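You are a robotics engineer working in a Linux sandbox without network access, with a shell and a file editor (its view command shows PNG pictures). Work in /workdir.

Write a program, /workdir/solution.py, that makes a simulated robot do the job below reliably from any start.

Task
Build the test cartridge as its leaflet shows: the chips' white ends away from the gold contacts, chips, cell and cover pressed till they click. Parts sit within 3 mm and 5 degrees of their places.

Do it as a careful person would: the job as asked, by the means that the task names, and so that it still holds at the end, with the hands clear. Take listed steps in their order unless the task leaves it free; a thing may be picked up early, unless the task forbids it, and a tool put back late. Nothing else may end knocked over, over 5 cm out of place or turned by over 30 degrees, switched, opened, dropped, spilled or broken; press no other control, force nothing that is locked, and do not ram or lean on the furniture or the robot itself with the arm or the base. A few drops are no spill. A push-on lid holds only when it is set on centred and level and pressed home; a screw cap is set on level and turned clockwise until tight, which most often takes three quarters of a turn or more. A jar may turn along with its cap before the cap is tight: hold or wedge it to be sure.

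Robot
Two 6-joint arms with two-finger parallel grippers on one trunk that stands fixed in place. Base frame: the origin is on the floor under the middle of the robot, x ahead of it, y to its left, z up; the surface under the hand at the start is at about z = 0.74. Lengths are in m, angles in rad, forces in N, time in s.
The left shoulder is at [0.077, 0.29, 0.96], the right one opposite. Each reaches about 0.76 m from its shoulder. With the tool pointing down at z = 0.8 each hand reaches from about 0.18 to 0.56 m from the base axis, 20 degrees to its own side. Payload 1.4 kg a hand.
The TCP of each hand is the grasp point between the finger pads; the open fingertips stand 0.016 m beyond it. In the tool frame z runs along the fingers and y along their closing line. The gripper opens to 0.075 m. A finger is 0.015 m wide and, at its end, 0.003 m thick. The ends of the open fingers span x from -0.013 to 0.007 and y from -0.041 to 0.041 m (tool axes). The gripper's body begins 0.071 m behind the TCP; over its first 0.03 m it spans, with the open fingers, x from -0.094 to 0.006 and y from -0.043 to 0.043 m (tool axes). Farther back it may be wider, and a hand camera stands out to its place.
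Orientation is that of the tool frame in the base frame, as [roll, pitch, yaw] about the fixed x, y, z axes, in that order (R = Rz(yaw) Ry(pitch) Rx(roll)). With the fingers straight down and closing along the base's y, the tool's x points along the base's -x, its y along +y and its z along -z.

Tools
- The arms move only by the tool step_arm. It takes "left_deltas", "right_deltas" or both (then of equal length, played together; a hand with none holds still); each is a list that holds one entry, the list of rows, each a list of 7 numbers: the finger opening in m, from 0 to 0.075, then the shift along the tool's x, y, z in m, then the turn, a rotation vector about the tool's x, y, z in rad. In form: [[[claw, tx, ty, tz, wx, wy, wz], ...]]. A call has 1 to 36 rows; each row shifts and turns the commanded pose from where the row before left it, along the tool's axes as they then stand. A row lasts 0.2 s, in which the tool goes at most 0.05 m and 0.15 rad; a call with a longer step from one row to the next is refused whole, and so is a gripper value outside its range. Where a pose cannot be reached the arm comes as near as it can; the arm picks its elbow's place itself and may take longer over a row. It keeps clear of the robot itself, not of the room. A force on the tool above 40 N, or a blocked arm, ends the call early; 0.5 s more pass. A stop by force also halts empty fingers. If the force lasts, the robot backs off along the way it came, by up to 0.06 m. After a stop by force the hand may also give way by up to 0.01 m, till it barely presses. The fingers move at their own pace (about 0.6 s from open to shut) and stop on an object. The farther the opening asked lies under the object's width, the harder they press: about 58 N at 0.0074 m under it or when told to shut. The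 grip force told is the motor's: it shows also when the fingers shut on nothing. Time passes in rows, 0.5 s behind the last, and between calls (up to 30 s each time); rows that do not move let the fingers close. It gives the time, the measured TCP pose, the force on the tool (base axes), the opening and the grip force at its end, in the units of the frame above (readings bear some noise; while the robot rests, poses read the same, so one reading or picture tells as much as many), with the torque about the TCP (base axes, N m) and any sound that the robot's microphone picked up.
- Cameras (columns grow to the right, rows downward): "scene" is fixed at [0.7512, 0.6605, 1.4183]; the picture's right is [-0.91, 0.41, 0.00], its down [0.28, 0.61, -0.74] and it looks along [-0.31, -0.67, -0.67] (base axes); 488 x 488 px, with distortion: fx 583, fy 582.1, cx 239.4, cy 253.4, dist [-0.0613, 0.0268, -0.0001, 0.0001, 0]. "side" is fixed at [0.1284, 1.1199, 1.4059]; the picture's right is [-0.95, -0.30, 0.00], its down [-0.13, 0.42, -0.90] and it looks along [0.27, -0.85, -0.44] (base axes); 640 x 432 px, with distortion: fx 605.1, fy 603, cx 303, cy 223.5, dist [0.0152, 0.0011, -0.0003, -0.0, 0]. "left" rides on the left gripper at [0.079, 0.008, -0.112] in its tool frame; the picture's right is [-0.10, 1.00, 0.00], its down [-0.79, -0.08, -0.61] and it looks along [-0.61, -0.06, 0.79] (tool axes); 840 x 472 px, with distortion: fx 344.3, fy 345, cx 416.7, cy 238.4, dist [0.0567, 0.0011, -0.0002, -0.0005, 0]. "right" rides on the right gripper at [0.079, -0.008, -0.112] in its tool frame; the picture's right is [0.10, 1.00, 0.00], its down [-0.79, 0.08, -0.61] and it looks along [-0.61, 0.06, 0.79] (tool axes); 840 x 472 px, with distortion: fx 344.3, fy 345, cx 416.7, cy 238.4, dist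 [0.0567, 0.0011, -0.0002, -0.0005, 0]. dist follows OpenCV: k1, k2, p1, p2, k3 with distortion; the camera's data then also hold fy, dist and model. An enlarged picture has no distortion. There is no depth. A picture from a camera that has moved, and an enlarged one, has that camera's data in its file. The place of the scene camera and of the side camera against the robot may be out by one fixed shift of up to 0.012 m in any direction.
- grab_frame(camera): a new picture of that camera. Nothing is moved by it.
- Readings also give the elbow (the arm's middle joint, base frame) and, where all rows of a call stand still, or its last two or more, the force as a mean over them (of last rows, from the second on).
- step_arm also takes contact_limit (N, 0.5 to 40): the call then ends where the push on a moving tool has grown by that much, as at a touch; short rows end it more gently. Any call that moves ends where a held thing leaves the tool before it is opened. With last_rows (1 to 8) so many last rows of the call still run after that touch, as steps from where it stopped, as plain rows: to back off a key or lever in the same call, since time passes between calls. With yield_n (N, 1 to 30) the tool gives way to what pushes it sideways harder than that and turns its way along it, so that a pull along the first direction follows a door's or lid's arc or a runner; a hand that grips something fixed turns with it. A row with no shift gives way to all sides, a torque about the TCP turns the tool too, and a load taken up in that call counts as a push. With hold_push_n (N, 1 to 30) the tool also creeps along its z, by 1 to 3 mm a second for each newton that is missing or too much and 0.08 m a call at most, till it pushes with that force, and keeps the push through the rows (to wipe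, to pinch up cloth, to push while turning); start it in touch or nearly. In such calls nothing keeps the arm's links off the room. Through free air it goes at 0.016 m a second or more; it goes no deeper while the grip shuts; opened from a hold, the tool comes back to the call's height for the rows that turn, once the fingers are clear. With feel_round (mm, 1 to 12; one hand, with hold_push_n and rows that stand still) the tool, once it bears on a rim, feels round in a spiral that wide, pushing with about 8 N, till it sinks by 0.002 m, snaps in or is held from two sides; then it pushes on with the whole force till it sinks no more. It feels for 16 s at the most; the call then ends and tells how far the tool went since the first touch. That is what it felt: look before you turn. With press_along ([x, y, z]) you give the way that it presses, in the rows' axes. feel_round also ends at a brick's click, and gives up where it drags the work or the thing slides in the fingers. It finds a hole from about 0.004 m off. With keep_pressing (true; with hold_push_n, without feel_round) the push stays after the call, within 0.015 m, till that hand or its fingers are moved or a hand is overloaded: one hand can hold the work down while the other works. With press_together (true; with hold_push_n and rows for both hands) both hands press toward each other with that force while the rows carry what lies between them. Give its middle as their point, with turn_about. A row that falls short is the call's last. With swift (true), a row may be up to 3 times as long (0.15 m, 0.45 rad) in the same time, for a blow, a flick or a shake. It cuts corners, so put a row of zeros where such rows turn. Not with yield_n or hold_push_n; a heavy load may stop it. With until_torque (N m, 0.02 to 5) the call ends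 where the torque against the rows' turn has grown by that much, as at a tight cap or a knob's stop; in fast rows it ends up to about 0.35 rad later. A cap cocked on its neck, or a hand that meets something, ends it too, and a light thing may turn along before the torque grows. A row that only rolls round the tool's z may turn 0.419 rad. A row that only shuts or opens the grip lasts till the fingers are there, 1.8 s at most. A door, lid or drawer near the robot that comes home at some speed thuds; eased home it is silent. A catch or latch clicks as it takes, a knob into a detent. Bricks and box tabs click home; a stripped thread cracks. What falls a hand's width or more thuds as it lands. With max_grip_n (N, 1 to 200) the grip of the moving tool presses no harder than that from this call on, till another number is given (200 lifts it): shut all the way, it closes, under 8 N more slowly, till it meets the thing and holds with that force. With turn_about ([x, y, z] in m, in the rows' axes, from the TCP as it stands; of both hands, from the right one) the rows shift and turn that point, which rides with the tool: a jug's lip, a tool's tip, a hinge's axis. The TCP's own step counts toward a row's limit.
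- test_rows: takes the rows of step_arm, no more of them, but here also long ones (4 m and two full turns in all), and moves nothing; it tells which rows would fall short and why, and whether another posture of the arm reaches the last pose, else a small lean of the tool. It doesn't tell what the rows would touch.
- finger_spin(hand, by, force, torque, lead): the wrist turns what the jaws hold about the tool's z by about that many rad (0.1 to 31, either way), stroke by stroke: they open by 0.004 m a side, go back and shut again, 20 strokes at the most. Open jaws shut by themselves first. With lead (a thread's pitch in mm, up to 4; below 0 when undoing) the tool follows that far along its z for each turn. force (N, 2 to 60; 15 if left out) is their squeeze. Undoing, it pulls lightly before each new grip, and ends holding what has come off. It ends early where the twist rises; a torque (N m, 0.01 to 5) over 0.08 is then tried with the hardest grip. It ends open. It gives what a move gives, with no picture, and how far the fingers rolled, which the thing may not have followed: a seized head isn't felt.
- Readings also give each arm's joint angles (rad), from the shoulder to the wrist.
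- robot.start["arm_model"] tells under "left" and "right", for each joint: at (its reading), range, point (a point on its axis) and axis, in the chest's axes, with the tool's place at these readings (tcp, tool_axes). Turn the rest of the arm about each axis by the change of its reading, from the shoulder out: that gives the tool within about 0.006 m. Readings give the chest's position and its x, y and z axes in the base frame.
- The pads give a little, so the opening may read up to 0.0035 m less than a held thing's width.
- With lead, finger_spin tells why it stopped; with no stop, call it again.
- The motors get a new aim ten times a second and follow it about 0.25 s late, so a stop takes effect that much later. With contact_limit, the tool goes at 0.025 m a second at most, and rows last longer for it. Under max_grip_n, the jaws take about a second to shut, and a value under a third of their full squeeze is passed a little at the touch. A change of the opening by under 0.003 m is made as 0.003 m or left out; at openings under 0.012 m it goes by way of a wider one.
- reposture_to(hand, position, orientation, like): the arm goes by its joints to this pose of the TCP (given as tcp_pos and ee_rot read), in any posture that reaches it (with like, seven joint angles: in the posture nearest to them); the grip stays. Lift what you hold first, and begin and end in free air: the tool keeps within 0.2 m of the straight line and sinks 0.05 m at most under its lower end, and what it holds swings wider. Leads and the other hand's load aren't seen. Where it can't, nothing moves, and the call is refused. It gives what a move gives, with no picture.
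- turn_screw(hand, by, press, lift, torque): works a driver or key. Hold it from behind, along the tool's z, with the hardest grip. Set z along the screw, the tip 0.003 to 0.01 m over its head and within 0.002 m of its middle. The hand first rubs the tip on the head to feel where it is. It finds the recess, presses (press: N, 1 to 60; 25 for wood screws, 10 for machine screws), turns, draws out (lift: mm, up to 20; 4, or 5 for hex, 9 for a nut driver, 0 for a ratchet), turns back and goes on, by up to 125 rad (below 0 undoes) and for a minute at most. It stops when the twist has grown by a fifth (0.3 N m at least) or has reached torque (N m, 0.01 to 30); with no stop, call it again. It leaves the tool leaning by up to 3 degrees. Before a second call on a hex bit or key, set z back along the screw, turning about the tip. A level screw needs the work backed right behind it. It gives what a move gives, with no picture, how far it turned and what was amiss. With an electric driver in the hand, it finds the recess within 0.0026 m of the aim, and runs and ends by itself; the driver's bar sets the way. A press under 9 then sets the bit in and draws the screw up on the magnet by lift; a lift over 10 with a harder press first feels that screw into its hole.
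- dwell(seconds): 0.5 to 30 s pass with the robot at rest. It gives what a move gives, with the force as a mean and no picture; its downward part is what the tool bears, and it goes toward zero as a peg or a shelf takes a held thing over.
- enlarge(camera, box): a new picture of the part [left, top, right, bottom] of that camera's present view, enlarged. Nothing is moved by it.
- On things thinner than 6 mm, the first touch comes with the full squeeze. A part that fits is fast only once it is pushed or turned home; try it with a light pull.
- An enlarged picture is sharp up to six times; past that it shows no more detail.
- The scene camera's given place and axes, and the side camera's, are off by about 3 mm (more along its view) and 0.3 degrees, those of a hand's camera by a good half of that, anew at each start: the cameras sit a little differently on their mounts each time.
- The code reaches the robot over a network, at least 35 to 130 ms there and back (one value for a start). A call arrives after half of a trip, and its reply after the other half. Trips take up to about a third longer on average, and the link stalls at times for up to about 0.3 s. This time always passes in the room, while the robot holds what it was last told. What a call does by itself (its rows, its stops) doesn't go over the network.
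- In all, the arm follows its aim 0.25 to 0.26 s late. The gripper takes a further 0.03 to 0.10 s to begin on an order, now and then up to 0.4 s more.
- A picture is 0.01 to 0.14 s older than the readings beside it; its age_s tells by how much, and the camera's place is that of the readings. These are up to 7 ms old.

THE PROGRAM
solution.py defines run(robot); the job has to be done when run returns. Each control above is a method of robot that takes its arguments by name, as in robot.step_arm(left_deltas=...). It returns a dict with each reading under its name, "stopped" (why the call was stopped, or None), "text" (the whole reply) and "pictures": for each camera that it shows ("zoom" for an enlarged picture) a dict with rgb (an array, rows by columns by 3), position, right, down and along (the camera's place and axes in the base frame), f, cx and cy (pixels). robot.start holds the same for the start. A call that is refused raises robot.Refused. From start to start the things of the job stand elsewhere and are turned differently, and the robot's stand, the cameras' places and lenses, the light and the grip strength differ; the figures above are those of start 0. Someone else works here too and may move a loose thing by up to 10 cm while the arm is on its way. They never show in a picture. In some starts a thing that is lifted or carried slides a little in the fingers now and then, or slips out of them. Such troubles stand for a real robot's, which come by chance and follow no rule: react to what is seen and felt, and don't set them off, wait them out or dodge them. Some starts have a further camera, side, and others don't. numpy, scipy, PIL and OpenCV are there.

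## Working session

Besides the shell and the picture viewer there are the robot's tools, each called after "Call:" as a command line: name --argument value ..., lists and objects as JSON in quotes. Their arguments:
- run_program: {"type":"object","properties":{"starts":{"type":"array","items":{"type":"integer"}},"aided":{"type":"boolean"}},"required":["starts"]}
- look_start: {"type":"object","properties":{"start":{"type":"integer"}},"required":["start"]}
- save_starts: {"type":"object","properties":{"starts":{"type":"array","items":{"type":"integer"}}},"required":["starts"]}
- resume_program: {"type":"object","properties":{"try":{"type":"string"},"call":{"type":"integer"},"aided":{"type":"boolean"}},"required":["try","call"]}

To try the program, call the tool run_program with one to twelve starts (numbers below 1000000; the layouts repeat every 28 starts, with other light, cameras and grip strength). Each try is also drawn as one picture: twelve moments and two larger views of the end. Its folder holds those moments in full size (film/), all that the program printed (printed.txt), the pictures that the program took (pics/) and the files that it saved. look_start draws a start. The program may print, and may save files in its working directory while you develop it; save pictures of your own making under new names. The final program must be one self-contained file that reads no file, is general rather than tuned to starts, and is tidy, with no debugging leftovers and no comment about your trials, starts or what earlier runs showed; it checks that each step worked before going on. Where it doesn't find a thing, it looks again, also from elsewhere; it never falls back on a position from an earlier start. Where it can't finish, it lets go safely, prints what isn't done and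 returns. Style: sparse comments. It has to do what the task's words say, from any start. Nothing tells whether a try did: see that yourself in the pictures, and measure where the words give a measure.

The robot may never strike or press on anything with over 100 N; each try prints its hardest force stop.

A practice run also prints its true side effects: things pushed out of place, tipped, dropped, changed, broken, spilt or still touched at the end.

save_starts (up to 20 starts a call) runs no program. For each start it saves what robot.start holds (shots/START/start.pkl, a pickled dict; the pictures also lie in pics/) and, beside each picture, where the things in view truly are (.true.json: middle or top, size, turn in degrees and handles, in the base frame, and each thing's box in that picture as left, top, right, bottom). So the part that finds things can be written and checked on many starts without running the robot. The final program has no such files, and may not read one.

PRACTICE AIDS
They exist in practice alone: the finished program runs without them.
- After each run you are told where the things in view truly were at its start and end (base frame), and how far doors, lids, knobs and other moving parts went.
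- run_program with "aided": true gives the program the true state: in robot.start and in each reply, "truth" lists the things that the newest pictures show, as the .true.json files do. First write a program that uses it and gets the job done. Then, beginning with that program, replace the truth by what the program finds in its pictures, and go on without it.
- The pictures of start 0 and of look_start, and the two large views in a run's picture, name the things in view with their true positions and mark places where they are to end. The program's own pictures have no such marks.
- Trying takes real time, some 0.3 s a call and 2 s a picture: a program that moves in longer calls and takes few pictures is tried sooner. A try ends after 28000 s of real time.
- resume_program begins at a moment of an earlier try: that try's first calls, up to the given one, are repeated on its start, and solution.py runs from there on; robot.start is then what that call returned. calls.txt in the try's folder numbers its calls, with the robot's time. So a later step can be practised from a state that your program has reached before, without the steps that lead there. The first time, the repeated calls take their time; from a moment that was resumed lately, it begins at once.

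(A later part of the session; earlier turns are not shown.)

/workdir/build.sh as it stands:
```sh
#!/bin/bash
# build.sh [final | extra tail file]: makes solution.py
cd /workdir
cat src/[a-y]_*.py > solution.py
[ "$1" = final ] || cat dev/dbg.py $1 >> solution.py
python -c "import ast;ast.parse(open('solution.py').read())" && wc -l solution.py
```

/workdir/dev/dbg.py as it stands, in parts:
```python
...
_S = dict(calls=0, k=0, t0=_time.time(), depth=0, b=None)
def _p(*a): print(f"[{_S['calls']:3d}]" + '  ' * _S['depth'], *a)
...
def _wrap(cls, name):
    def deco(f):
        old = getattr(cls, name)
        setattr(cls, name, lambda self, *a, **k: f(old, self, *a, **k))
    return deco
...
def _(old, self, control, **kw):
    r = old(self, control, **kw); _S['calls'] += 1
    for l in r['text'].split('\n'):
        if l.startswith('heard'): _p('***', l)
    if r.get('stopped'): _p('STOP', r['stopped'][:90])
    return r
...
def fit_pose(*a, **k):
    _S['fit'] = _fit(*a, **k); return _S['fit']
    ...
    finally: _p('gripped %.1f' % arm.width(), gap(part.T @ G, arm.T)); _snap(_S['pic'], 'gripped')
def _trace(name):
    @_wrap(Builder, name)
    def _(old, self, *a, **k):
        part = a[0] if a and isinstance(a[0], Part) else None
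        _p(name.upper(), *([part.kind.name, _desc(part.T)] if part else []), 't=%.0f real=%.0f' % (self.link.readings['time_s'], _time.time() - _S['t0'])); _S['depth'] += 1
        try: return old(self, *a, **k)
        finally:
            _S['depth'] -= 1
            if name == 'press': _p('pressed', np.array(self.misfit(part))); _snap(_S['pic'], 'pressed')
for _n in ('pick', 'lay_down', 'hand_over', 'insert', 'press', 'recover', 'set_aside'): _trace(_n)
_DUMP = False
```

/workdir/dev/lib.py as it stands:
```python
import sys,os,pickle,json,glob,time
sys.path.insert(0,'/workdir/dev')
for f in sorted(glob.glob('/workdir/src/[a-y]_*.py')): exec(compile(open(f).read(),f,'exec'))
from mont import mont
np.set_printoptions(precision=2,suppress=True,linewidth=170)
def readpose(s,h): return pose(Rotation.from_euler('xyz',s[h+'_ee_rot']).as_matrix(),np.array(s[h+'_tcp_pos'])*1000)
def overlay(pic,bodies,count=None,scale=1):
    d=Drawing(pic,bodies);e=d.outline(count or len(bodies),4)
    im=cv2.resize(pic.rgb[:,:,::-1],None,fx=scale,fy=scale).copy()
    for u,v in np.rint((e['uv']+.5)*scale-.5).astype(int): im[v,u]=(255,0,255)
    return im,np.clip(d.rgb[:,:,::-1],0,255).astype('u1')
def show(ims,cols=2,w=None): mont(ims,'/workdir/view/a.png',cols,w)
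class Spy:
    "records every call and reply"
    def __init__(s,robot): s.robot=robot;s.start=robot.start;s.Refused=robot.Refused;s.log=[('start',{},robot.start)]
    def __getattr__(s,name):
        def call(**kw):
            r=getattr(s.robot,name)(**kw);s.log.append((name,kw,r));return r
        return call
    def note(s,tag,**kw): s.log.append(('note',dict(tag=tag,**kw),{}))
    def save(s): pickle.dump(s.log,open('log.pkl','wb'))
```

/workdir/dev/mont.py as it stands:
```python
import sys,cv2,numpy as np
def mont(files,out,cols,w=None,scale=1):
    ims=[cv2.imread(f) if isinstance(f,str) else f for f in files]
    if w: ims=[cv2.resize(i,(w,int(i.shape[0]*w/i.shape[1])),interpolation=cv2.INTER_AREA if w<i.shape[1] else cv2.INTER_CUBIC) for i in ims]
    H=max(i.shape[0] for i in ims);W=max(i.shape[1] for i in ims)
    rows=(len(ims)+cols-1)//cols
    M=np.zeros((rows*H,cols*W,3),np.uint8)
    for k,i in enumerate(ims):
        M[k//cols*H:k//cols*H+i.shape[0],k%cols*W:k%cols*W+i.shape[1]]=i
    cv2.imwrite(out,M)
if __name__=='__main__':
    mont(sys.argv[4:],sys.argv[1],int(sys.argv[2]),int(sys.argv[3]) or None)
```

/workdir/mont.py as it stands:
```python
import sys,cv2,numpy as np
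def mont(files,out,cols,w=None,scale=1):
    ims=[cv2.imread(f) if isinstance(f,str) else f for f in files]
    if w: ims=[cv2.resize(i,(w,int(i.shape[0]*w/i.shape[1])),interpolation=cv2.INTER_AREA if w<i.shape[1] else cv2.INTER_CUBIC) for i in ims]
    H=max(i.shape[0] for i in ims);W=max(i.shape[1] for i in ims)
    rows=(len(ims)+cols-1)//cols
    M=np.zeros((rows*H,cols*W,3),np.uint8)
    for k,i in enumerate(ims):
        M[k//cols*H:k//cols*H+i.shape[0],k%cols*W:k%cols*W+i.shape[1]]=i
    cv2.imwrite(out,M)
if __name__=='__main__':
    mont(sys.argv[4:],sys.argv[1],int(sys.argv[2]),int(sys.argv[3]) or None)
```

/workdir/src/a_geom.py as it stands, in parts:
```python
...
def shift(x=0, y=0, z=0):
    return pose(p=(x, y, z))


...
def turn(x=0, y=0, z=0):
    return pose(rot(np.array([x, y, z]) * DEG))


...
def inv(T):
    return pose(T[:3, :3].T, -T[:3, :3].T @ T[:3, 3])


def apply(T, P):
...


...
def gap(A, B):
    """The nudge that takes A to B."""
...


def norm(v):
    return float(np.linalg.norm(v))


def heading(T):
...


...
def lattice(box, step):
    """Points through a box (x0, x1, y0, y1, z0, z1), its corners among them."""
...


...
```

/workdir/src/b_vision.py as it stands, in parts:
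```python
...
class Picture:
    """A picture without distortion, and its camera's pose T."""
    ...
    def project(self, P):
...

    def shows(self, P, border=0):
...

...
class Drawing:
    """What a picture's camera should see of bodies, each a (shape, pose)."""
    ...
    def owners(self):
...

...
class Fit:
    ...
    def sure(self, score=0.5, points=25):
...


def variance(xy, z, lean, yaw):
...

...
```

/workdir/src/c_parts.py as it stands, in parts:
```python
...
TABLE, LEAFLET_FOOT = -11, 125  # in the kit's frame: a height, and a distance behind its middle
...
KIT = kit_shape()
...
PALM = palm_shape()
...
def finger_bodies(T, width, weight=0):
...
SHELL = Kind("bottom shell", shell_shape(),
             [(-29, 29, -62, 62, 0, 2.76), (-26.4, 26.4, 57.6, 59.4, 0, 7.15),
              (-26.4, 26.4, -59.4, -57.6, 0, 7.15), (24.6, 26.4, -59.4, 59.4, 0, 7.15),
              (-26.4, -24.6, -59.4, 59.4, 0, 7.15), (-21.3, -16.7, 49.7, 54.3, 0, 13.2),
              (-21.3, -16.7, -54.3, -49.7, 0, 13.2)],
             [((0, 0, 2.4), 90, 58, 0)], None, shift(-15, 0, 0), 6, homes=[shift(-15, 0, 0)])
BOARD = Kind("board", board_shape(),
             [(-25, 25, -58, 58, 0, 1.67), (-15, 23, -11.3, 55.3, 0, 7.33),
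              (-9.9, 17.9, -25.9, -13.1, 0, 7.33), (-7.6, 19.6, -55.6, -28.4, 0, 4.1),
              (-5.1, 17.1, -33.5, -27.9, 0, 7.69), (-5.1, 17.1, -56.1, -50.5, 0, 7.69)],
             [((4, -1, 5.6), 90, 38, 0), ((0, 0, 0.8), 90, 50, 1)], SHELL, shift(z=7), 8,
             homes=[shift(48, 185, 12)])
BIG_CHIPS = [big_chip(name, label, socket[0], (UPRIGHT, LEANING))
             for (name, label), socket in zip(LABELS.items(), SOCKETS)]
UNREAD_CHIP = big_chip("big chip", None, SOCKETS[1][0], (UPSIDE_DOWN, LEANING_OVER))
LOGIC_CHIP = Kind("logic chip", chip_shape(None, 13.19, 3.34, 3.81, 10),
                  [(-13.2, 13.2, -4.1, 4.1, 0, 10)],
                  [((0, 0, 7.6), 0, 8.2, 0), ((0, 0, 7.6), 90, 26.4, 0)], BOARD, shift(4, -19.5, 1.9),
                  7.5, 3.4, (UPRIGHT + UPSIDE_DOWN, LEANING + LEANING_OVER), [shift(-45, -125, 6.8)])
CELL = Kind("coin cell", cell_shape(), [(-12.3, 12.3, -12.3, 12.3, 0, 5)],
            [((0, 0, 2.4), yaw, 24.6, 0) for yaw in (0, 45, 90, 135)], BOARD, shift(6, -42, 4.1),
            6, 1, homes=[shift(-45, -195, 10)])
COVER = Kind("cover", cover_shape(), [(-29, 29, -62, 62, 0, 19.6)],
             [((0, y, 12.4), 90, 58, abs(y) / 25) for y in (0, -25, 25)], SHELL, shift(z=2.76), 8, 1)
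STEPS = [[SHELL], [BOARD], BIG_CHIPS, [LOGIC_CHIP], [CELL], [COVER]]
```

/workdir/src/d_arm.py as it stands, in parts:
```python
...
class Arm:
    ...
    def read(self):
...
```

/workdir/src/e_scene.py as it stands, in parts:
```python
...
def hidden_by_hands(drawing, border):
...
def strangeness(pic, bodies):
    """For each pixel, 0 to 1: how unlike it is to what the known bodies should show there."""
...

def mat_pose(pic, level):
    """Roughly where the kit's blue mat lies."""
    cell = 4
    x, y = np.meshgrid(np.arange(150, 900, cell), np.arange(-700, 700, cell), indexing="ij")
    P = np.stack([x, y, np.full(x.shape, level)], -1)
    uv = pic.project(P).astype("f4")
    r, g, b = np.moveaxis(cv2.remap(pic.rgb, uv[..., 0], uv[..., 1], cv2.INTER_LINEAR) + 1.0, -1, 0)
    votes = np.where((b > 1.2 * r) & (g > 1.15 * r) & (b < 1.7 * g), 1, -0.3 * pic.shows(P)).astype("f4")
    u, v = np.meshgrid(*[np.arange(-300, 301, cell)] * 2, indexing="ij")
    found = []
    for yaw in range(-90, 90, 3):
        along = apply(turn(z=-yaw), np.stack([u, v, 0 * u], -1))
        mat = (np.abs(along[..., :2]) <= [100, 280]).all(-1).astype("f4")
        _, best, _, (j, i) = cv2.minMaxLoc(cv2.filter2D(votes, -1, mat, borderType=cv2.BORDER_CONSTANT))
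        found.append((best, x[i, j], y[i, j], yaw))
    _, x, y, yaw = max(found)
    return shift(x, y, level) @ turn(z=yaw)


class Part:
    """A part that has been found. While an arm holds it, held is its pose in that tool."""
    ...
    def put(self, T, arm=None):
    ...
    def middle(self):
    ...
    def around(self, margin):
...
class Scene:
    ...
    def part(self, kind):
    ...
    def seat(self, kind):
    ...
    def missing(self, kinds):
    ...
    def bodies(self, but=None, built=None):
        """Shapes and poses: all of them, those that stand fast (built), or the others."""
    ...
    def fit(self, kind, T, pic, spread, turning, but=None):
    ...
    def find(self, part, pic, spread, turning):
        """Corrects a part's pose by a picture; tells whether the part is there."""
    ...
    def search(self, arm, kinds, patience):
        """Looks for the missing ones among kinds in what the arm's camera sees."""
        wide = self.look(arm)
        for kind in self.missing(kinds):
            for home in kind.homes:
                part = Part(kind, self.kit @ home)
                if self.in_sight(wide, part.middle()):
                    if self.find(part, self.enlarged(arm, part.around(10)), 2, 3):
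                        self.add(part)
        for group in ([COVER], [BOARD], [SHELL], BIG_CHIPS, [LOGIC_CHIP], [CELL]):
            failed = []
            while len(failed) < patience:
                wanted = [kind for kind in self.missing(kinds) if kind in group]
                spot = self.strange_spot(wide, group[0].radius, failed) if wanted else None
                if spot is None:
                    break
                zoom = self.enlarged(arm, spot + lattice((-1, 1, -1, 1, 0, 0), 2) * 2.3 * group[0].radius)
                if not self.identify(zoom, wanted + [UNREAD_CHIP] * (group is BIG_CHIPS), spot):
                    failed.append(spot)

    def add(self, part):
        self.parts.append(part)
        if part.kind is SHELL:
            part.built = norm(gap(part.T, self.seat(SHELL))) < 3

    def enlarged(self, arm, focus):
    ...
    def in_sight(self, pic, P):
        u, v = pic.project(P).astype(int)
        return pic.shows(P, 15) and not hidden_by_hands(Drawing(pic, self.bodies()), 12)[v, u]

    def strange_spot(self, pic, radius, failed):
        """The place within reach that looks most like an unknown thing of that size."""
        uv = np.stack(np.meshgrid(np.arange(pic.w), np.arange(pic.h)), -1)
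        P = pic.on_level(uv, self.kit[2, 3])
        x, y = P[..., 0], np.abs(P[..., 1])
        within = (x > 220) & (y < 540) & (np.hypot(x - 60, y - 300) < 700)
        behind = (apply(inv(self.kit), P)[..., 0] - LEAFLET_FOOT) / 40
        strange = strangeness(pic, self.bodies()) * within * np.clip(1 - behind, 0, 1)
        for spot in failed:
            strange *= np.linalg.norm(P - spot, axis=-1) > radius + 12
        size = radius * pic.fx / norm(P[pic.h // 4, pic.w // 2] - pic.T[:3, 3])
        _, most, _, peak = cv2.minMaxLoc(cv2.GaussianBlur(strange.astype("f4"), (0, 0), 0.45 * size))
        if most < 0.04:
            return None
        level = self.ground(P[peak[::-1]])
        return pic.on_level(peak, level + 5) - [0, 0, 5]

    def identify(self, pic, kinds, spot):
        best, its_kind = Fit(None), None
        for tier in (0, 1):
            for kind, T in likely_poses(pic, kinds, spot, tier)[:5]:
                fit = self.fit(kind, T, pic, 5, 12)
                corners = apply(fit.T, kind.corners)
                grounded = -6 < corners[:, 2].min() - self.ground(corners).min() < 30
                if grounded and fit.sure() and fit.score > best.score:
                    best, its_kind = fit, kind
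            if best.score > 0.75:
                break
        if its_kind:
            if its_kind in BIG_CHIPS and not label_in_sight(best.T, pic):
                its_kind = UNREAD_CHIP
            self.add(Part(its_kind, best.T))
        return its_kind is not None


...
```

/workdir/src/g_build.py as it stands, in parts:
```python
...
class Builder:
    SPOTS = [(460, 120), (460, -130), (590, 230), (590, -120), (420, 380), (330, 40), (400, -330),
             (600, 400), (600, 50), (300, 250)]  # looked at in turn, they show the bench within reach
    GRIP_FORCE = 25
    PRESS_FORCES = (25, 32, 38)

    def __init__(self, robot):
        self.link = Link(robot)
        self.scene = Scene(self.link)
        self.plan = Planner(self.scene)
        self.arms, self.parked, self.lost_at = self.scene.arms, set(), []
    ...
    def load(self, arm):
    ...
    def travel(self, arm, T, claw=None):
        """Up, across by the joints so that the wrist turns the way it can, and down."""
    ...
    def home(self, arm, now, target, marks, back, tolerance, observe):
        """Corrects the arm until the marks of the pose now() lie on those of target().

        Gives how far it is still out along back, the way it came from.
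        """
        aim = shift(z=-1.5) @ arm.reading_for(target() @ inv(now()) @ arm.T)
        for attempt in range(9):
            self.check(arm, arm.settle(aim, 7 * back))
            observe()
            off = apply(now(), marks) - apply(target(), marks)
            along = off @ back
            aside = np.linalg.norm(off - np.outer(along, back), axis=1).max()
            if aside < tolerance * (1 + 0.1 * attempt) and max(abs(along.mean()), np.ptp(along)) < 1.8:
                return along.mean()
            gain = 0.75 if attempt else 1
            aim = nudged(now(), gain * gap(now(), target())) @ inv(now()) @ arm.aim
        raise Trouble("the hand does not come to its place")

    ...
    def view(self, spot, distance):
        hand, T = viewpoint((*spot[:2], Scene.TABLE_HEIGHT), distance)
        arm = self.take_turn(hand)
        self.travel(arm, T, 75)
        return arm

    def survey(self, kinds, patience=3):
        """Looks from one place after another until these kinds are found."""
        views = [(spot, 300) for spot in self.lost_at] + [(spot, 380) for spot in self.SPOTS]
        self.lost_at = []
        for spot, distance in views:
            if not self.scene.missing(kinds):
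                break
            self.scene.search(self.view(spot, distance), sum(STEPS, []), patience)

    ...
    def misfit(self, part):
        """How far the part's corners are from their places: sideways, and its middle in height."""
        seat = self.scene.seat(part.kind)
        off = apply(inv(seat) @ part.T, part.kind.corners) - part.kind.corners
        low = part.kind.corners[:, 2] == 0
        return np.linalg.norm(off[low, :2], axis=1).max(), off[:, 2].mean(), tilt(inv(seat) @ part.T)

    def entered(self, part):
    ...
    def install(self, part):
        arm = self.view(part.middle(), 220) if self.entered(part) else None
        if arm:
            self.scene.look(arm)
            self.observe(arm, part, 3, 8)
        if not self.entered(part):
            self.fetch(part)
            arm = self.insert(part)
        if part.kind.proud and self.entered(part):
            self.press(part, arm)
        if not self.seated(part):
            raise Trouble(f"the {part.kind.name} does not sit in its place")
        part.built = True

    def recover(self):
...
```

```bash
cd /workdir && sed -n 91,125p runs/014_start0/printed.txt | cut -c1-200; cd runs/014_start0; ls o*.jpg | head -70 | tr '\n' ' '; rm -f ../../view/a.png; python ../../mont.py ../../view/a.png 3 660 o007*.jpg o011*.jpg o015*.jpg o086*.jpg o088*.jpg o093*.jpg o194*.jpg $(ls o20*.jpg o21*.jpg | head -5)
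```

```text
[197] PRESS program chip [526.1  65.1 764.7] yaw 0 tilt 1 t=290 real=492
[203]   home 2 [ 0.8 -0.7 -2. ] [-0.6 -0.3 -0.7 -0.3  0.3 -0.1] look 0.79
[204]   STOP stopped in row 14 (left hand): the force on the tool changed by as much as was asked; the 
[206]   find program chip True [ 0.1  0.  -1.7  0.7 -8.1 -0.1] 0.94 365
[206]   misfit [0.9 3.1 7.7] [ 0.7  0.1  3.1  0.3 -7.7  0.1] True
[210]   home 2 [ 0.6 -0.1 -2.9] [ 1.1 -0.6  0.8  0.2  0.1  0.2] look 0.79
[213]   misfit [0.8 3.1 7.6] [ 0.6  0.1  3.2  0.1 -7.6  0.1] True
[217]   home 2 [ 0.8 -1.2 -3.4] [ 0.8  0.7  0.6 -0.1  0.   0.2] look 0.79
[220]   misfit [0.8 3.1 7.6] [ 0.6  0.1  3.2  0.1 -7.6  0. ] True
[220] pressed [0.8 3.1 7.6]
Trouble: the program chip does not sit in its place
[220] RECOVER t=317 real=535
[222] misfit [0.8 3.1 7.6] [ 0.6  0.1  3.2  0.1 -7.6  0. ] True
[225] misfit [1.  3.  7.9] [ 0.8  0.   3.   0.  -7.9  0. ] True
[225] PRESS program chip [526.2  65.1 762.9] yaw 0 tilt 8 t=329 real=545
[231]   home 2 [ 0.8  0.6 -3.7] [ 0.5  0.7  0.5  0.1 -0.2  0.1] look 0.79
[232]   STOP stopped in row 14 (left hand): the force on the tool changed by as much as was asked; the 
[234]   misfit [0.8 3.1 7.7] [ 0.7  0.   3.1  0.  -7.7  0. ] True
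[238]   home 2 [-0.2  0.3 -3.2] [ 0.4 -0.5 -0.8 -0.2 -0.   0. ] look 0.79
[241]   misfit [0.8 3.1 7.6] [ 0.6  0.1  3.1  0.1 -7.6  0. ] True
[245]   home 2 [-0.3 -0.1 -3.7] [-0.4  0.2 -0.8 -0.   0.4  0. ] look 0.80
[248]   misfit [0.7 3.1 7.5] [ 0.6  0.1  3.2  0.1 -7.5 -0. ] True
[248] pressed [0.7 3.1 7.5]
Trouble: the program chip does not sit in its place
[248] RECOVER t=357 real=585
[250] misfit [0.7 3.1 7.5] [ 0.6  0.1  3.2  0.1 -7.5 -0. ] True
[253] misfit [0.9 3.1 7.8] [ 0.7  0.   3.1  0.1 -7.8 -0. ] True
[253] PRESS program chip [526.1  65.1 763. ] yaw -0 tilt 8 t=369 real=598
[261]   home 3 [ 0.6  0.9 -5.6] [0.5 0.3 2.1] [-0.3 -0.6 -0.3  0.  -0.2  0.2] look 0.78
[262]   STOP stopped in row 13 (left hand): the force on the tool changed by as much as was asked; the 
[264]   misfit [0.8 3.1 7.6] [ 0.6  0.   3.1  0.1 -7.6 -0. ] True
[268]   home 2 [-0.6  1.2 -4.5] [ 0.3  0.4  0.3 -0.   0.   0. ] look 0.79
[271]   misfit [0.7 3.1 7.6] [ 0.6  0.1  3.1  0.2 -7.6 -0. ] True
[277]   home 3 [-0.1  0.4 -2.8] [-0.9  1.1 -0.8] [-0.7 -0.3 -0.9 -0.2 -0.1  0.1] look 0.79
[280]   misfit [0.7 3.1 7.5] [ 0.5  0.1  3.2  0.2 -7.5 -0. ] True
o007_1.jpg o010_2.jpg o011_3.jpg o012_4.jpg o013_5.jpg o014_6.jpg o015_7.jpg o015_8.jpg o018_9.jpg o019_0.jpg o020_1.jpg o021_2.jpg o021_3.jpg o025_4.jpg o026_5.jpg o027_6.jpg o028_7.jpg o028_8.jpg o032_9.jpg o033_0.jpg o034_1.jpg o035_2.jpg o035_3.jpg o039_4.jpg o040_5.jpg o041_6.jpg o041_7.jpg o044_8.jpg o045_9.jpg o046_0.jpg o051_1.jpg o064_2.jpg o067_3.jpg o086_4.jpg o088_5.jpg o091_6.jpg o093_7.jpg o100_8.jpg o102_9.jpg o112_0.jpg o112_1.jpg o115_2.jpg o119_3.jpg o122_4.jpg o132_5.jpg o134_6.jpg o145_7.jpg o147_8.jpg o153_9.jpg o155_0.jpg o157_1.jpg o160_2.jpg o162_3.jpg o180_4.jpg o183_5.jpg o192_6.jpg o194_7.jpg o197_8.jpg o203_9.jpg o206_0.jpg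 o206_1.jpg o210_2.jpg o213_3.jpg o217_4.jpg o220_5.jpg o220_6.jpg o222_7.jpg o225_8.jpg o231_9.jpg o234_0.jpg 
```

View /workdir/view/a.png

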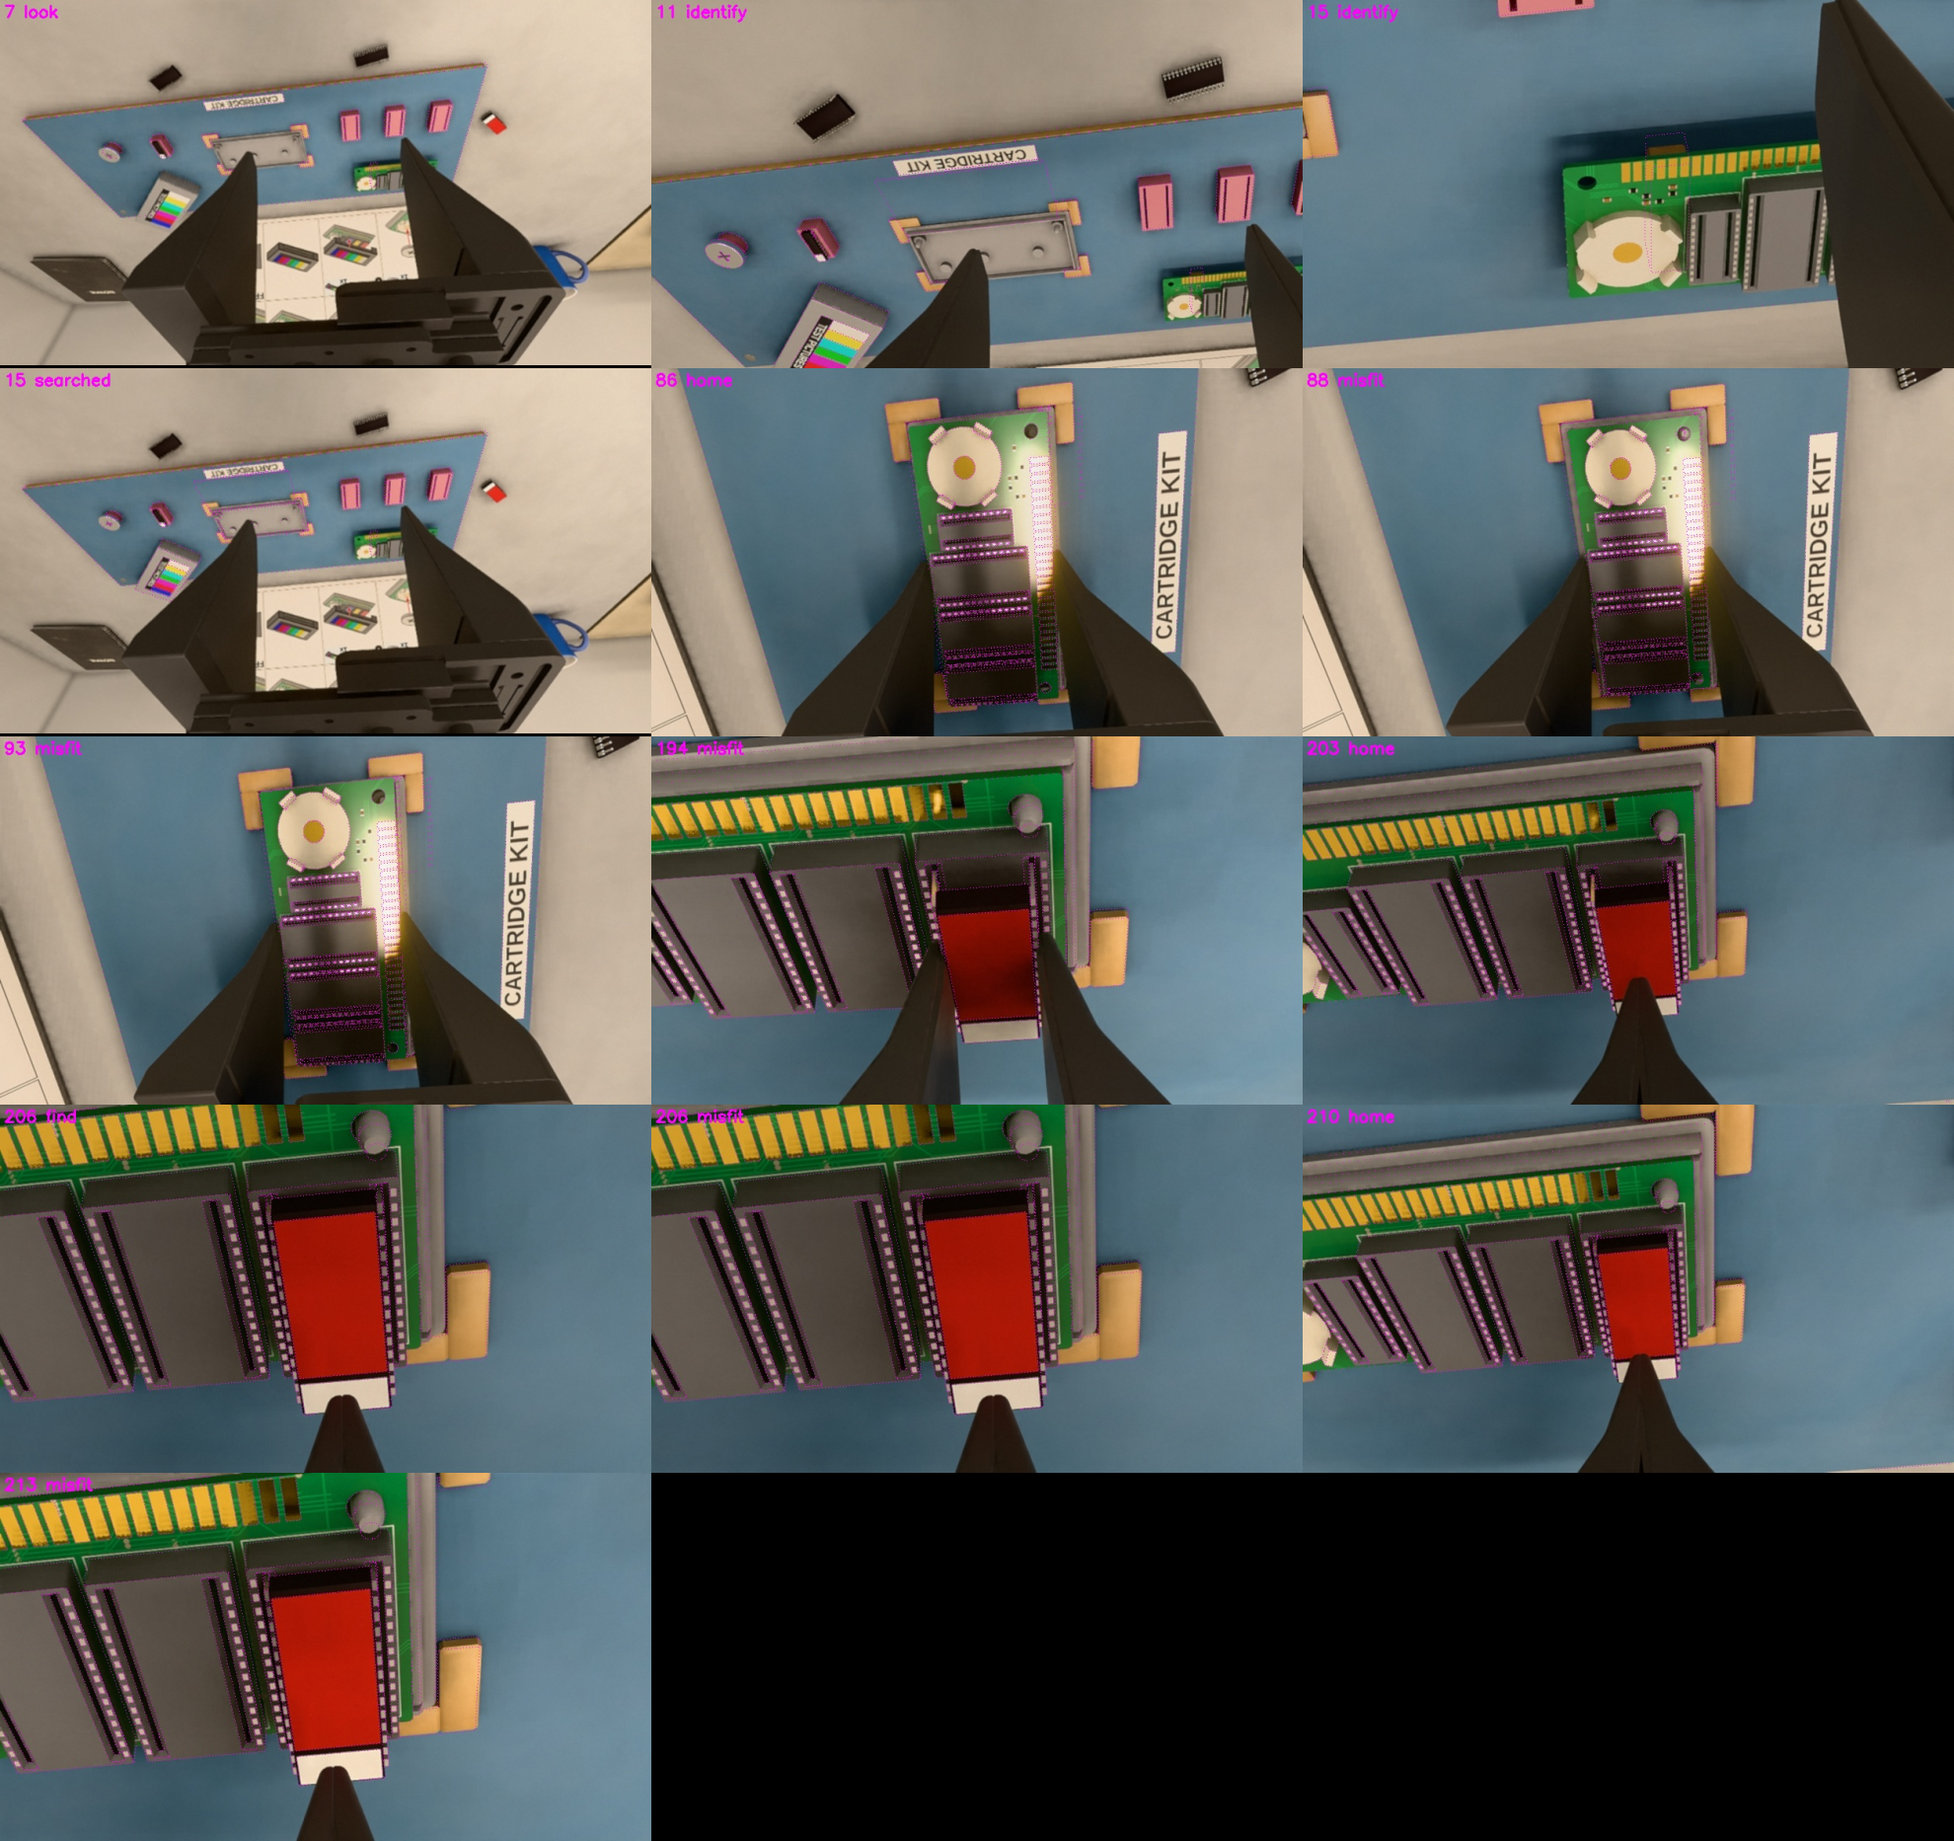

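```bash
cd /workdir && python - <<'E'
p='/workdir/dev/dbg.py'
s=open(p).read()
s=s.replace('''    r = old(self, control, **kw); _S['calls'] += 1
''','''    t = _time.time(); r = old(self, control, **kw); _S['calls'] += 1; _S[control] = _S.get(control, 0) + _time.time() - t
''')
s=s.replace('''def _trace(name):
''','''_KINDS = {k.name: k for k in sum(STEPS, []) + [UNREAD_CHIP]}
def _save():
    b = _S['b']; sc = b.scene
    if not _S.get('start'): _S['start'] = 1; _pickle.dump(b.link.robot.start if not _S.get('resumed') else _S['resumed'], open('start.pkl', 'wb'))
    _pickle.dump(dict(kit=sc.kit, parked=[a.hand for a in b.parked], readings={k: v for k, v in b.link.readings.items() if k != 'pictures'},
        parts=[(p.kind.name, p.lying, p.built, p.arm and p.arm.hand, p.held) for p in sc.parts],
        arms={h: dict(T=a.T, aim=a.aim, claw=a.claw, mount=a.mount, err=dict(a.error.__dict__)) for h, a in sc.arms.items()}), open(f"s{_S['calls']:03d}.pkl", 'wb'))
def _restore(robot, folder, call):
    class R:
        start = _pickle.load(open(f'/workdir/runs/{folder}/start.pkl', 'rb'))
        def __getattr__(s, n): return getattr(robot, n)
    _S['resumed'] = R.start; b = Builder(R()); st = _pickle.load(open(f'/workdir/runs/{folder}/s{call:03d}.pkl', 'rb')); sc = b.scene
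    b.link.readings.update(st['readings']); sc.kit = st['kit']; b.parked = {b.arms[h] for h in st['parked']}; _S['calls'] = call
    for h, d in st['arms'].items():
        a = b.arms[h]; a.error.__dict__.update(d.pop('err')); a.__dict__.update(d)
    for name, T, built, h, held in st['parts']:
        p = Part(_KINDS[name], T); p.built, p.arm, p.held = built, h and b.arms[h], held; sc.parts.append(p)
    return b
def _trace(name):
''')
s=s.replace("        part = a[0] if a and","        _save(); part = a[0] if a and")
s=s.replace("_DUMP = False",'''_DUMP = False
_run = run
def run(robot):
    try: _run(robot)
    finally: _p('real %.0f' % (_time.time() - _S['t0']), {k: round(_S.get(k, 0)) for k in ('step_arm', 'enlarge', 'grab_frame')}, 'cpu %.0f' % _time.process_time())''')
open(p,'w').write(s)
E
cat > dev/prof.py <<'E'
from lib import *
import cProfile,pstats
from plantest import *
d=pickle.load(open(sys.argv[1],'rb'))
KN={k.name:k for k in sum(STEPS,[])+[UNREAD_CHIP]}
def mkpic(d):
    p=Picture(d['rgb'],d['fx'],d['fy'],d['cx'],d['cy'],d['T']);p.camera=d['camera'];return p
pic=mkpic(d['pic']);st=d['state']
fast=[(KIT,st['kit'])]+[(KN[n].shape,T) for n,T,b,h in st['parts'] if b];rest=[(KN[n].shape,T) for n,T,b,h in st['parts'] if not b]
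for h,(T,w) in st['arms'].items(): rest+=finger_bodies(T,w)+[(PALM,T)]
T=st['arms'][pic.camera][0]
def f():
    for i in range(5): r=fit_pose([pic],[(s,inv(T)@at) for s,at in fast],T,variance(2,2,.5,.5),rest,(4,2,1,.5))
    print(r.score,r.points)
cProfile.run('f()','/tmp/p');pstats.Stats('/tmp/p').sort_stats('tottime').print_stats(12)
E
ls runs/014_start0/*.pkl; cd dev; python prof.py $(ls ../runs/014_start0/d*.pkl | tail -1) | cut -c1-150; uptime; nproc
```

```text
runs/014_start0/d045_find.pkl
runs/014_start0/d046_find.pkl
0.6737461271477782 501
Fri Dec 25 11:33:24 2026    /tmp/p

         32224 function calls (32222 primitive calls) in 0.713 seconds

   Ordered by: internal time
   List reduced from 224 to 12 due to restriction <12>

   ncalls  tottime  percall  cumtime  percall filename:lineno(function)
       20    0.186    0.009    0.360    0.018 /workdir/src/b_vision.py:137(fill)
       20    0.071    0.004    0.096    0.005 /workdir/src/b_vision.py:303(coarse_step)
       20    0.071    0.004    0.071    0.004 {method 'at' of 'numpy.ufunc' objects}
      960    0.063    0.000    0.063    0.000 {method 'reduce' of 'numpy.ufunc' objects}
       20    0.062    0.003    0.445    0.022 /workdir/src/b_vision.py:115(__init__)
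      120    0.056    0.000    0.056    0.000 {GaussianBlur}
       80    0.030    0.000    0.060    0.001 /workdir/src/b_vision.py:104(spread)
      420    0.016    0.000    0.016    0.000 {built-in method numpy.arange}
      120    0.015    0.000    0.015    0.000 {method 'repeat' of 'numpy.ndarray' objects}
        5    0.014    0.003    0.712    0.142 /workdir/src/b_vision.py:261(fit_pose)
       80    0.011    0.000    0.014    0.000 /workdir/src/b_vision.py:233(best_offsets)
       20    0.011    0.001    0.562    0.028 /workdir/src/b_vision.py:206(match_edges)


 11:33:24 up  1:45,  0 users,  load average: 0.01, 0.06, 0.07
2
```

```bash
cd /workdir && python - <<'E'
def sub(p,*pairs):
    p='/workdir/'+p;s=open(p).read()
    for a,b in zip(pairs[::2],pairs[1::2]):
        assert s.count(a)==1,(s.count(a),a)
        s=s.replace(a,b)
    open(p,'w').write(s)
open('/workdir/dev/ed.py','w').write('''def sub(p,*pairs):
    p='/workdir/'+p;s=open(p).read()
    for a,b in zip(pairs[::2],pairs[1::2]):
        assert s.count(a)==1,(s.count(a),a)
        s=s.replace(a,b)
    open(p,'w').write(s)
''')
sub('src/e_scene.py',
'''def mat_pose(pic, level):''','''def explains(pic, body, others):
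    """Whether the picture's colours are more like the body's than like those behind it."""
    without, drawing = Drawing(pic, others), Drawing(pic, [body] + others)
    mine, seen = drawing.owners() == 0, np.log(pic.rgb + 25.0)
    rest = ~mine & ~hidden_by_hands(without, 9)
    if mine.sum() < 100 or rest.sum() < 100:
        return False
    seen -= np.median((seen - np.log(without.rgb + 25))[rest], 0)
    there, absent = (np.abs(seen - np.log(d.rgb + 25))[mine].max(1).mean() for d in (drawing, without))
    return there < 0.9 * absent + 0.03


def mat_pose(pic, level):''',
'''                if self.in_sight(wide, part.middle()):
                    if self.find(part, self.enlarged(arm, part.around(10)), 2, 3):
                        self.add(part)
        for group in ([COVER], [BOARD], [SHELL], BIG_CHIPS, [LOGIC_CHIP], [CELL]):
            failed = []
            while len(failed) < patience:
                wanted = [kind for kind in self.missing(kinds) if kind in group]
                spot = self.strange_spot(wide, group[0].radius, failed) if wanted else None
                if spot is None:
                    break
                zoom = self.enlarged(arm, spot + lattice((-1, 1, -1, 1, 0, 0), 2) * 2.3 * group[0].radius)
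                if not self.identify(zoom, wanted + [UNREAD_CHIP] * (group is BIG_CHIPS), spot):
                    failed.append(spot)

    def add(self, part):
        self.parts.append(part)
        if part.kind is SHELL:
            part.built = norm(gap(part.T, self.seat(SHELL))) < 3
''','''                if self.in_sight(wide, part.around(0)) > 0.3:
                    if self.find(part, self.enlarged(arm, part.around(10)), 2, 3):
                        self.add(part)
        for group in ([COVER], [BOARD], [SHELL], BIG_CHIPS, [LOGIC_CHIP], [CELL]):
            failed, first = [], group[0]
            if any(self.in_sight(wide, Part(first, self.kit @ T).around(0)) < 0.3 for T in first.homes):
                continue
            while len(failed) < patience:
                wanted = [kind for kind in self.missing(kinds) if kind in group]
                spot = self.strange_spot(wide, first.radius, failed) if wanted else None
                if spot is None:
                    break
                zoom = self.enlarged(arm, spot + lattice((-1, 1, -1, 1, 0, 0), 2) * 2.3 * first.radius)
                if not self.identify(zoom, wanted + [UNREAD_CHIP] * (group is BIG_CHIPS), spot):
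                    failed.append(spot)

    def add(self, part):
        self.parts.append(part)
        if part.kind is SHELL and norm(gap(part.T, self.seat(SHELL))) < 3.5:
            part.put(self.seat(SHELL))
            part.built = True
''',
'''        u, v = pic.project(P).astype(int)
        return pic.shows(P, 15) and not hidden_by_hands(Drawing(pic, self.bodies()), 12)[v, u]
''','''        """The share of the points that the picture shows."""
        u, v = pic.project(P[pic.shows(P, 5)]).astype(int).T
        return (~hidden_by_hands(Drawing(pic, self.bodies()), 4)[v, u]).sum() / len(P)
''',
'''        behind = (apply(inv(self.kit), P)[..., 0] - LEAFLET_FOOT) / 40
        strange = strangeness(pic, self.bodies()) * within * np.clip(1 - behind, 0, 1)
''','''        x, y, _ = np.moveaxis(apply(inv(self.kit), P), -1, 0)
        lettering = (np.abs(x + 91) < 6) & (np.abs(y) < 48)
        strange = strangeness(pic, self.bodies()) * (within & ~lettering)
        strange *= np.clip(1 - (x - LEAFLET_FOOT) / 40, 0, 1)
''',
'''                if grounded and fit.sure() and fit.score > best.score:
                    best, its_kind = fit, kind
''','''                if grounded and fit.sure(0.58) and fit.score > best.score:
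                    if explains(pic, (kind.shape, fit.T), self.bodies()):
                        best, its_kind = fit, kind
''')
sub('src/c_parts.py','((0, 0, 0.8), 90, 50, 1)], SHELL, shift(z=7), 8,','((0, 0, 0.8), 90, 50, 4)], SHELL, shift(z=7), 9.5,')
sub('src/g_build.py',
'aim = shift(z=-1.5) @ arm','aim = shift(z=0.8) @ arm',
'''    SPOTS = [(460, 120), (460, -130), (590, 230), (590, -120), (420, 380), (330, 40), (400, -330),
             (600, 400), (600, 50), (300, 250)]''','''    SPOTS = [(510, 140), (510, -130), (600, 260), (380, 30), (600, -120), (430, 380), (420, -330),
             (600, 400), (600, 50), (330, 250)]''',
'self.travel(arm, T, 75)','self.travel(arm, T, 0)',
'[(spot, 380) for spot','[(spot, 460) for spot',
'''        part.built = True
''','''        seat = self.scene.seat(part.kind)
        off = inv(seat) @ part.T
        part.put(seat @ shift(*off[:2, 3]) @ turn(z=heading(off)))
        part.built = True
''')
E
cat > dev/t_stop.py <<'E'
_DUMP = True
@_wrap(Builder, 'press')
def _(old, self, part, last):
    _save(); raise SystemExit
E
./build.sh dev/t_stop.py
```

```text
1893 solution.py
```

Call:
run_program --starts '[0]'

```text
start 0: the program ran to its end; ended at 124 s after 106 calls; force stops 0; side effects: none; picture: runs/015_start0/film.png
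truly, at the start (base frame, m): cartridge board middle [0.573, 0.205, 0.767], turned -90.0 degrees; program chip middle [0.508, 0.334, 0.745], turned 136.0 degrees; picture chip middle [0.398, -0.062, 0.745], turned -159.0 degrees; memory chip middle [0.401, 0.173, 0.745], turned 10.0 degrees; logic chip middle [0.48, -0.105, 0.763], turned -90.0 degrees; coin cell middle [0.48, -0.175, 0.763], turned -90.0 degrees; cartridge cover middle [0.591, -0.155, 0.761], turned -45.0 degrees; cartridge bottom shell middle [0.51, 0.02, 0.757], turned -90.0 degrees; cartridge kit board middle [0.525, 0.02, 0.751], turned -90.0 degrees
truly, at the end (base frame, m): cartridge board middle [0.51, 0.02, 0.762], turned -90.0 degrees; program chip middle [0.514, 0.065, 0.769], turned -90.0 degrees; picture chip middle [0.398, -0.062, 0.745], turned -159.0 degrees; memory chip middle [0.401, 0.173, 0.745], turned 10.0 degrees; logic chip middle [0.48, -0.105, 0.763], turned -90.0 degrees; coin cell middle [0.48, -0.175, 0.763], turned -90.0 degrees; cartridge cover middle [0.591, -0.155, 0.761], turned -45.0 degrees; cartridge bottom shell middle [0.51, 0.02, 0.757], turned -90.0 degrees; cartridge kit board middle [0.525, 0.02, 0.751], turned -90.0 degrees; cartridge leaflet middle [0.767, 0.081, 0.873], turned -89.0 degrees
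51. ] True (0.5s)
[ 13] identify program chip [ 644.6 -190.8  740. ] False (3.1s)
[ 14] FOUND big chip [412.7 173.6 750.2] yaw -80 tilt 180
[ 14] identify program chip [413.4 173.1 740. ] True (1.0s)
[ 15] FOUND big chip [409.6 -61.6 749. ] yaw -69 tilt 180
[ 15] identify program chip [408.6 -59.9 740. ] True (0.9s)
[ 16] FOUND program chip [520.  335.  739.7] yaw -134 tilt 0
[ 16] identify program chip [522.  338.3 740. ] True (0.8s)
[ 16] PICK board [584.7 205.7 763.2] yaw -0 tilt 0 t=13 real=50
[ 18]   look left wide [ 2.9 -3.7  3.8  0.3  0.8  0.3] 0.93 320
[ 28]   close left w 50 [584.  207.3 775.6] yaw 90 tilt 160
[ 32]   home 2 [0.2 1.4 2.1] [ 0.2 -0.4 -0.6 -0.2  0.2 -0.1] look 0.97
[ 35]   gripped 49.4 [ 0.9 -0.4 -1.1 -0.   0.2  0.1]
[ 37] HAND_OVER board [582.7 205.  778.5] yaw -0 tilt 1 t=42 real=88
Trouble: there is no way to turn the board over
[ 37] RECOVER t=42 real=88
[ 38]   SET_ASIDE board [583.1 204.1 799.6] yaw -0 tilt 1 t=43 real=90
[ 39]     STOP stopped in row 13 (left hand): the force on the tool changed by as much as was asked; the 
[ 42] search left [509.4 203.8 891.9] yaw 0 tilt 166
[ 44] FOUND board [584.6 205.1 763.2] yaw -0 tilt 0
[ 44] PICK board [584.6 205.1 763.2] yaw -0 tilt 0 t=53 real=105
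[ 47]   close left w 50 [584.2 206.7 780. ] yaw 90 tilt 160
[ 57]   home 5 [-0.8  2.   1.2] [0.5 1.6 0.7] [-0.1  0.5 -2.8] [ 0.6 -0.3  2.1] [ 0.3 -1.3 -0.5  0.  -0.2  0.1] look 0.96
[ 60]   gripped 48.9 [ 0.8 -1.2  0.6  0.1 -0.4  0.1]
[ 62] INSERT board [584.1 204.7 776.5] yaw -0 tilt 1 t=72 real=134
[ 69]   home 2 [-0.1  1.8 -0.8] [ 0.3  0.   0.2 -0.  -0.3  0.2] look 0.92
[ 71]   misfit [0.6 0.6 0.4] [-0.1 -0.4  0.6 -0.4  0.1  0.3] True
[ 74] PICK program chip [520.  335.  739.7] yaw -134 tilt 0 t=84 real=163
[ 77]   find program chip True [ 0.7  1.   3.9 -0.1 -0.7  0.3] 0.77 229
[ 77]   close left w 36.5 [520.4 336.1 762.3] yaw -44 tilt 179
[ 81]   home 2 [0.6 2.6 4.4] [-0.1  0.7 -0.3  0.2 -0.1  0.2] look 0.00
[ 84]   gripped 35.9 [-0.8  1.5 -0.2  0.  -0.1  0.2]
[ 86]   look left zoom [ 1.6  4.   4.9  0.4 -0.5  0.5] 0.78 104
[ 86] INSERT program chip [522.7 338.4 761.2] yaw -134 tilt 1 t=100 real=187
[101]   home 6 [0.7 0.9 1.4] [ 0.7 -0.  -1. ] [-0.9  0.4 -0.5] [ 0.7 -0.4  1.4] [-0.8 -0.4 -0.5] [ 0.4  0.5 -0.5 -0.3  0.3 -0. ] look 0.73
[103]   misfit [0.6 4.4 0.3] [ 0.5 -0.   4.4 -0.3  0.2  0.5] True
[106] misfit [0.6 4.7 0.9] [ 0.5 -0.1  4.7 -0.9  0.1  0.2] True
[106] real 243 {'step_arm': 119, 'enlarge': 81, 'grab_frame': 23} cpu 21
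```

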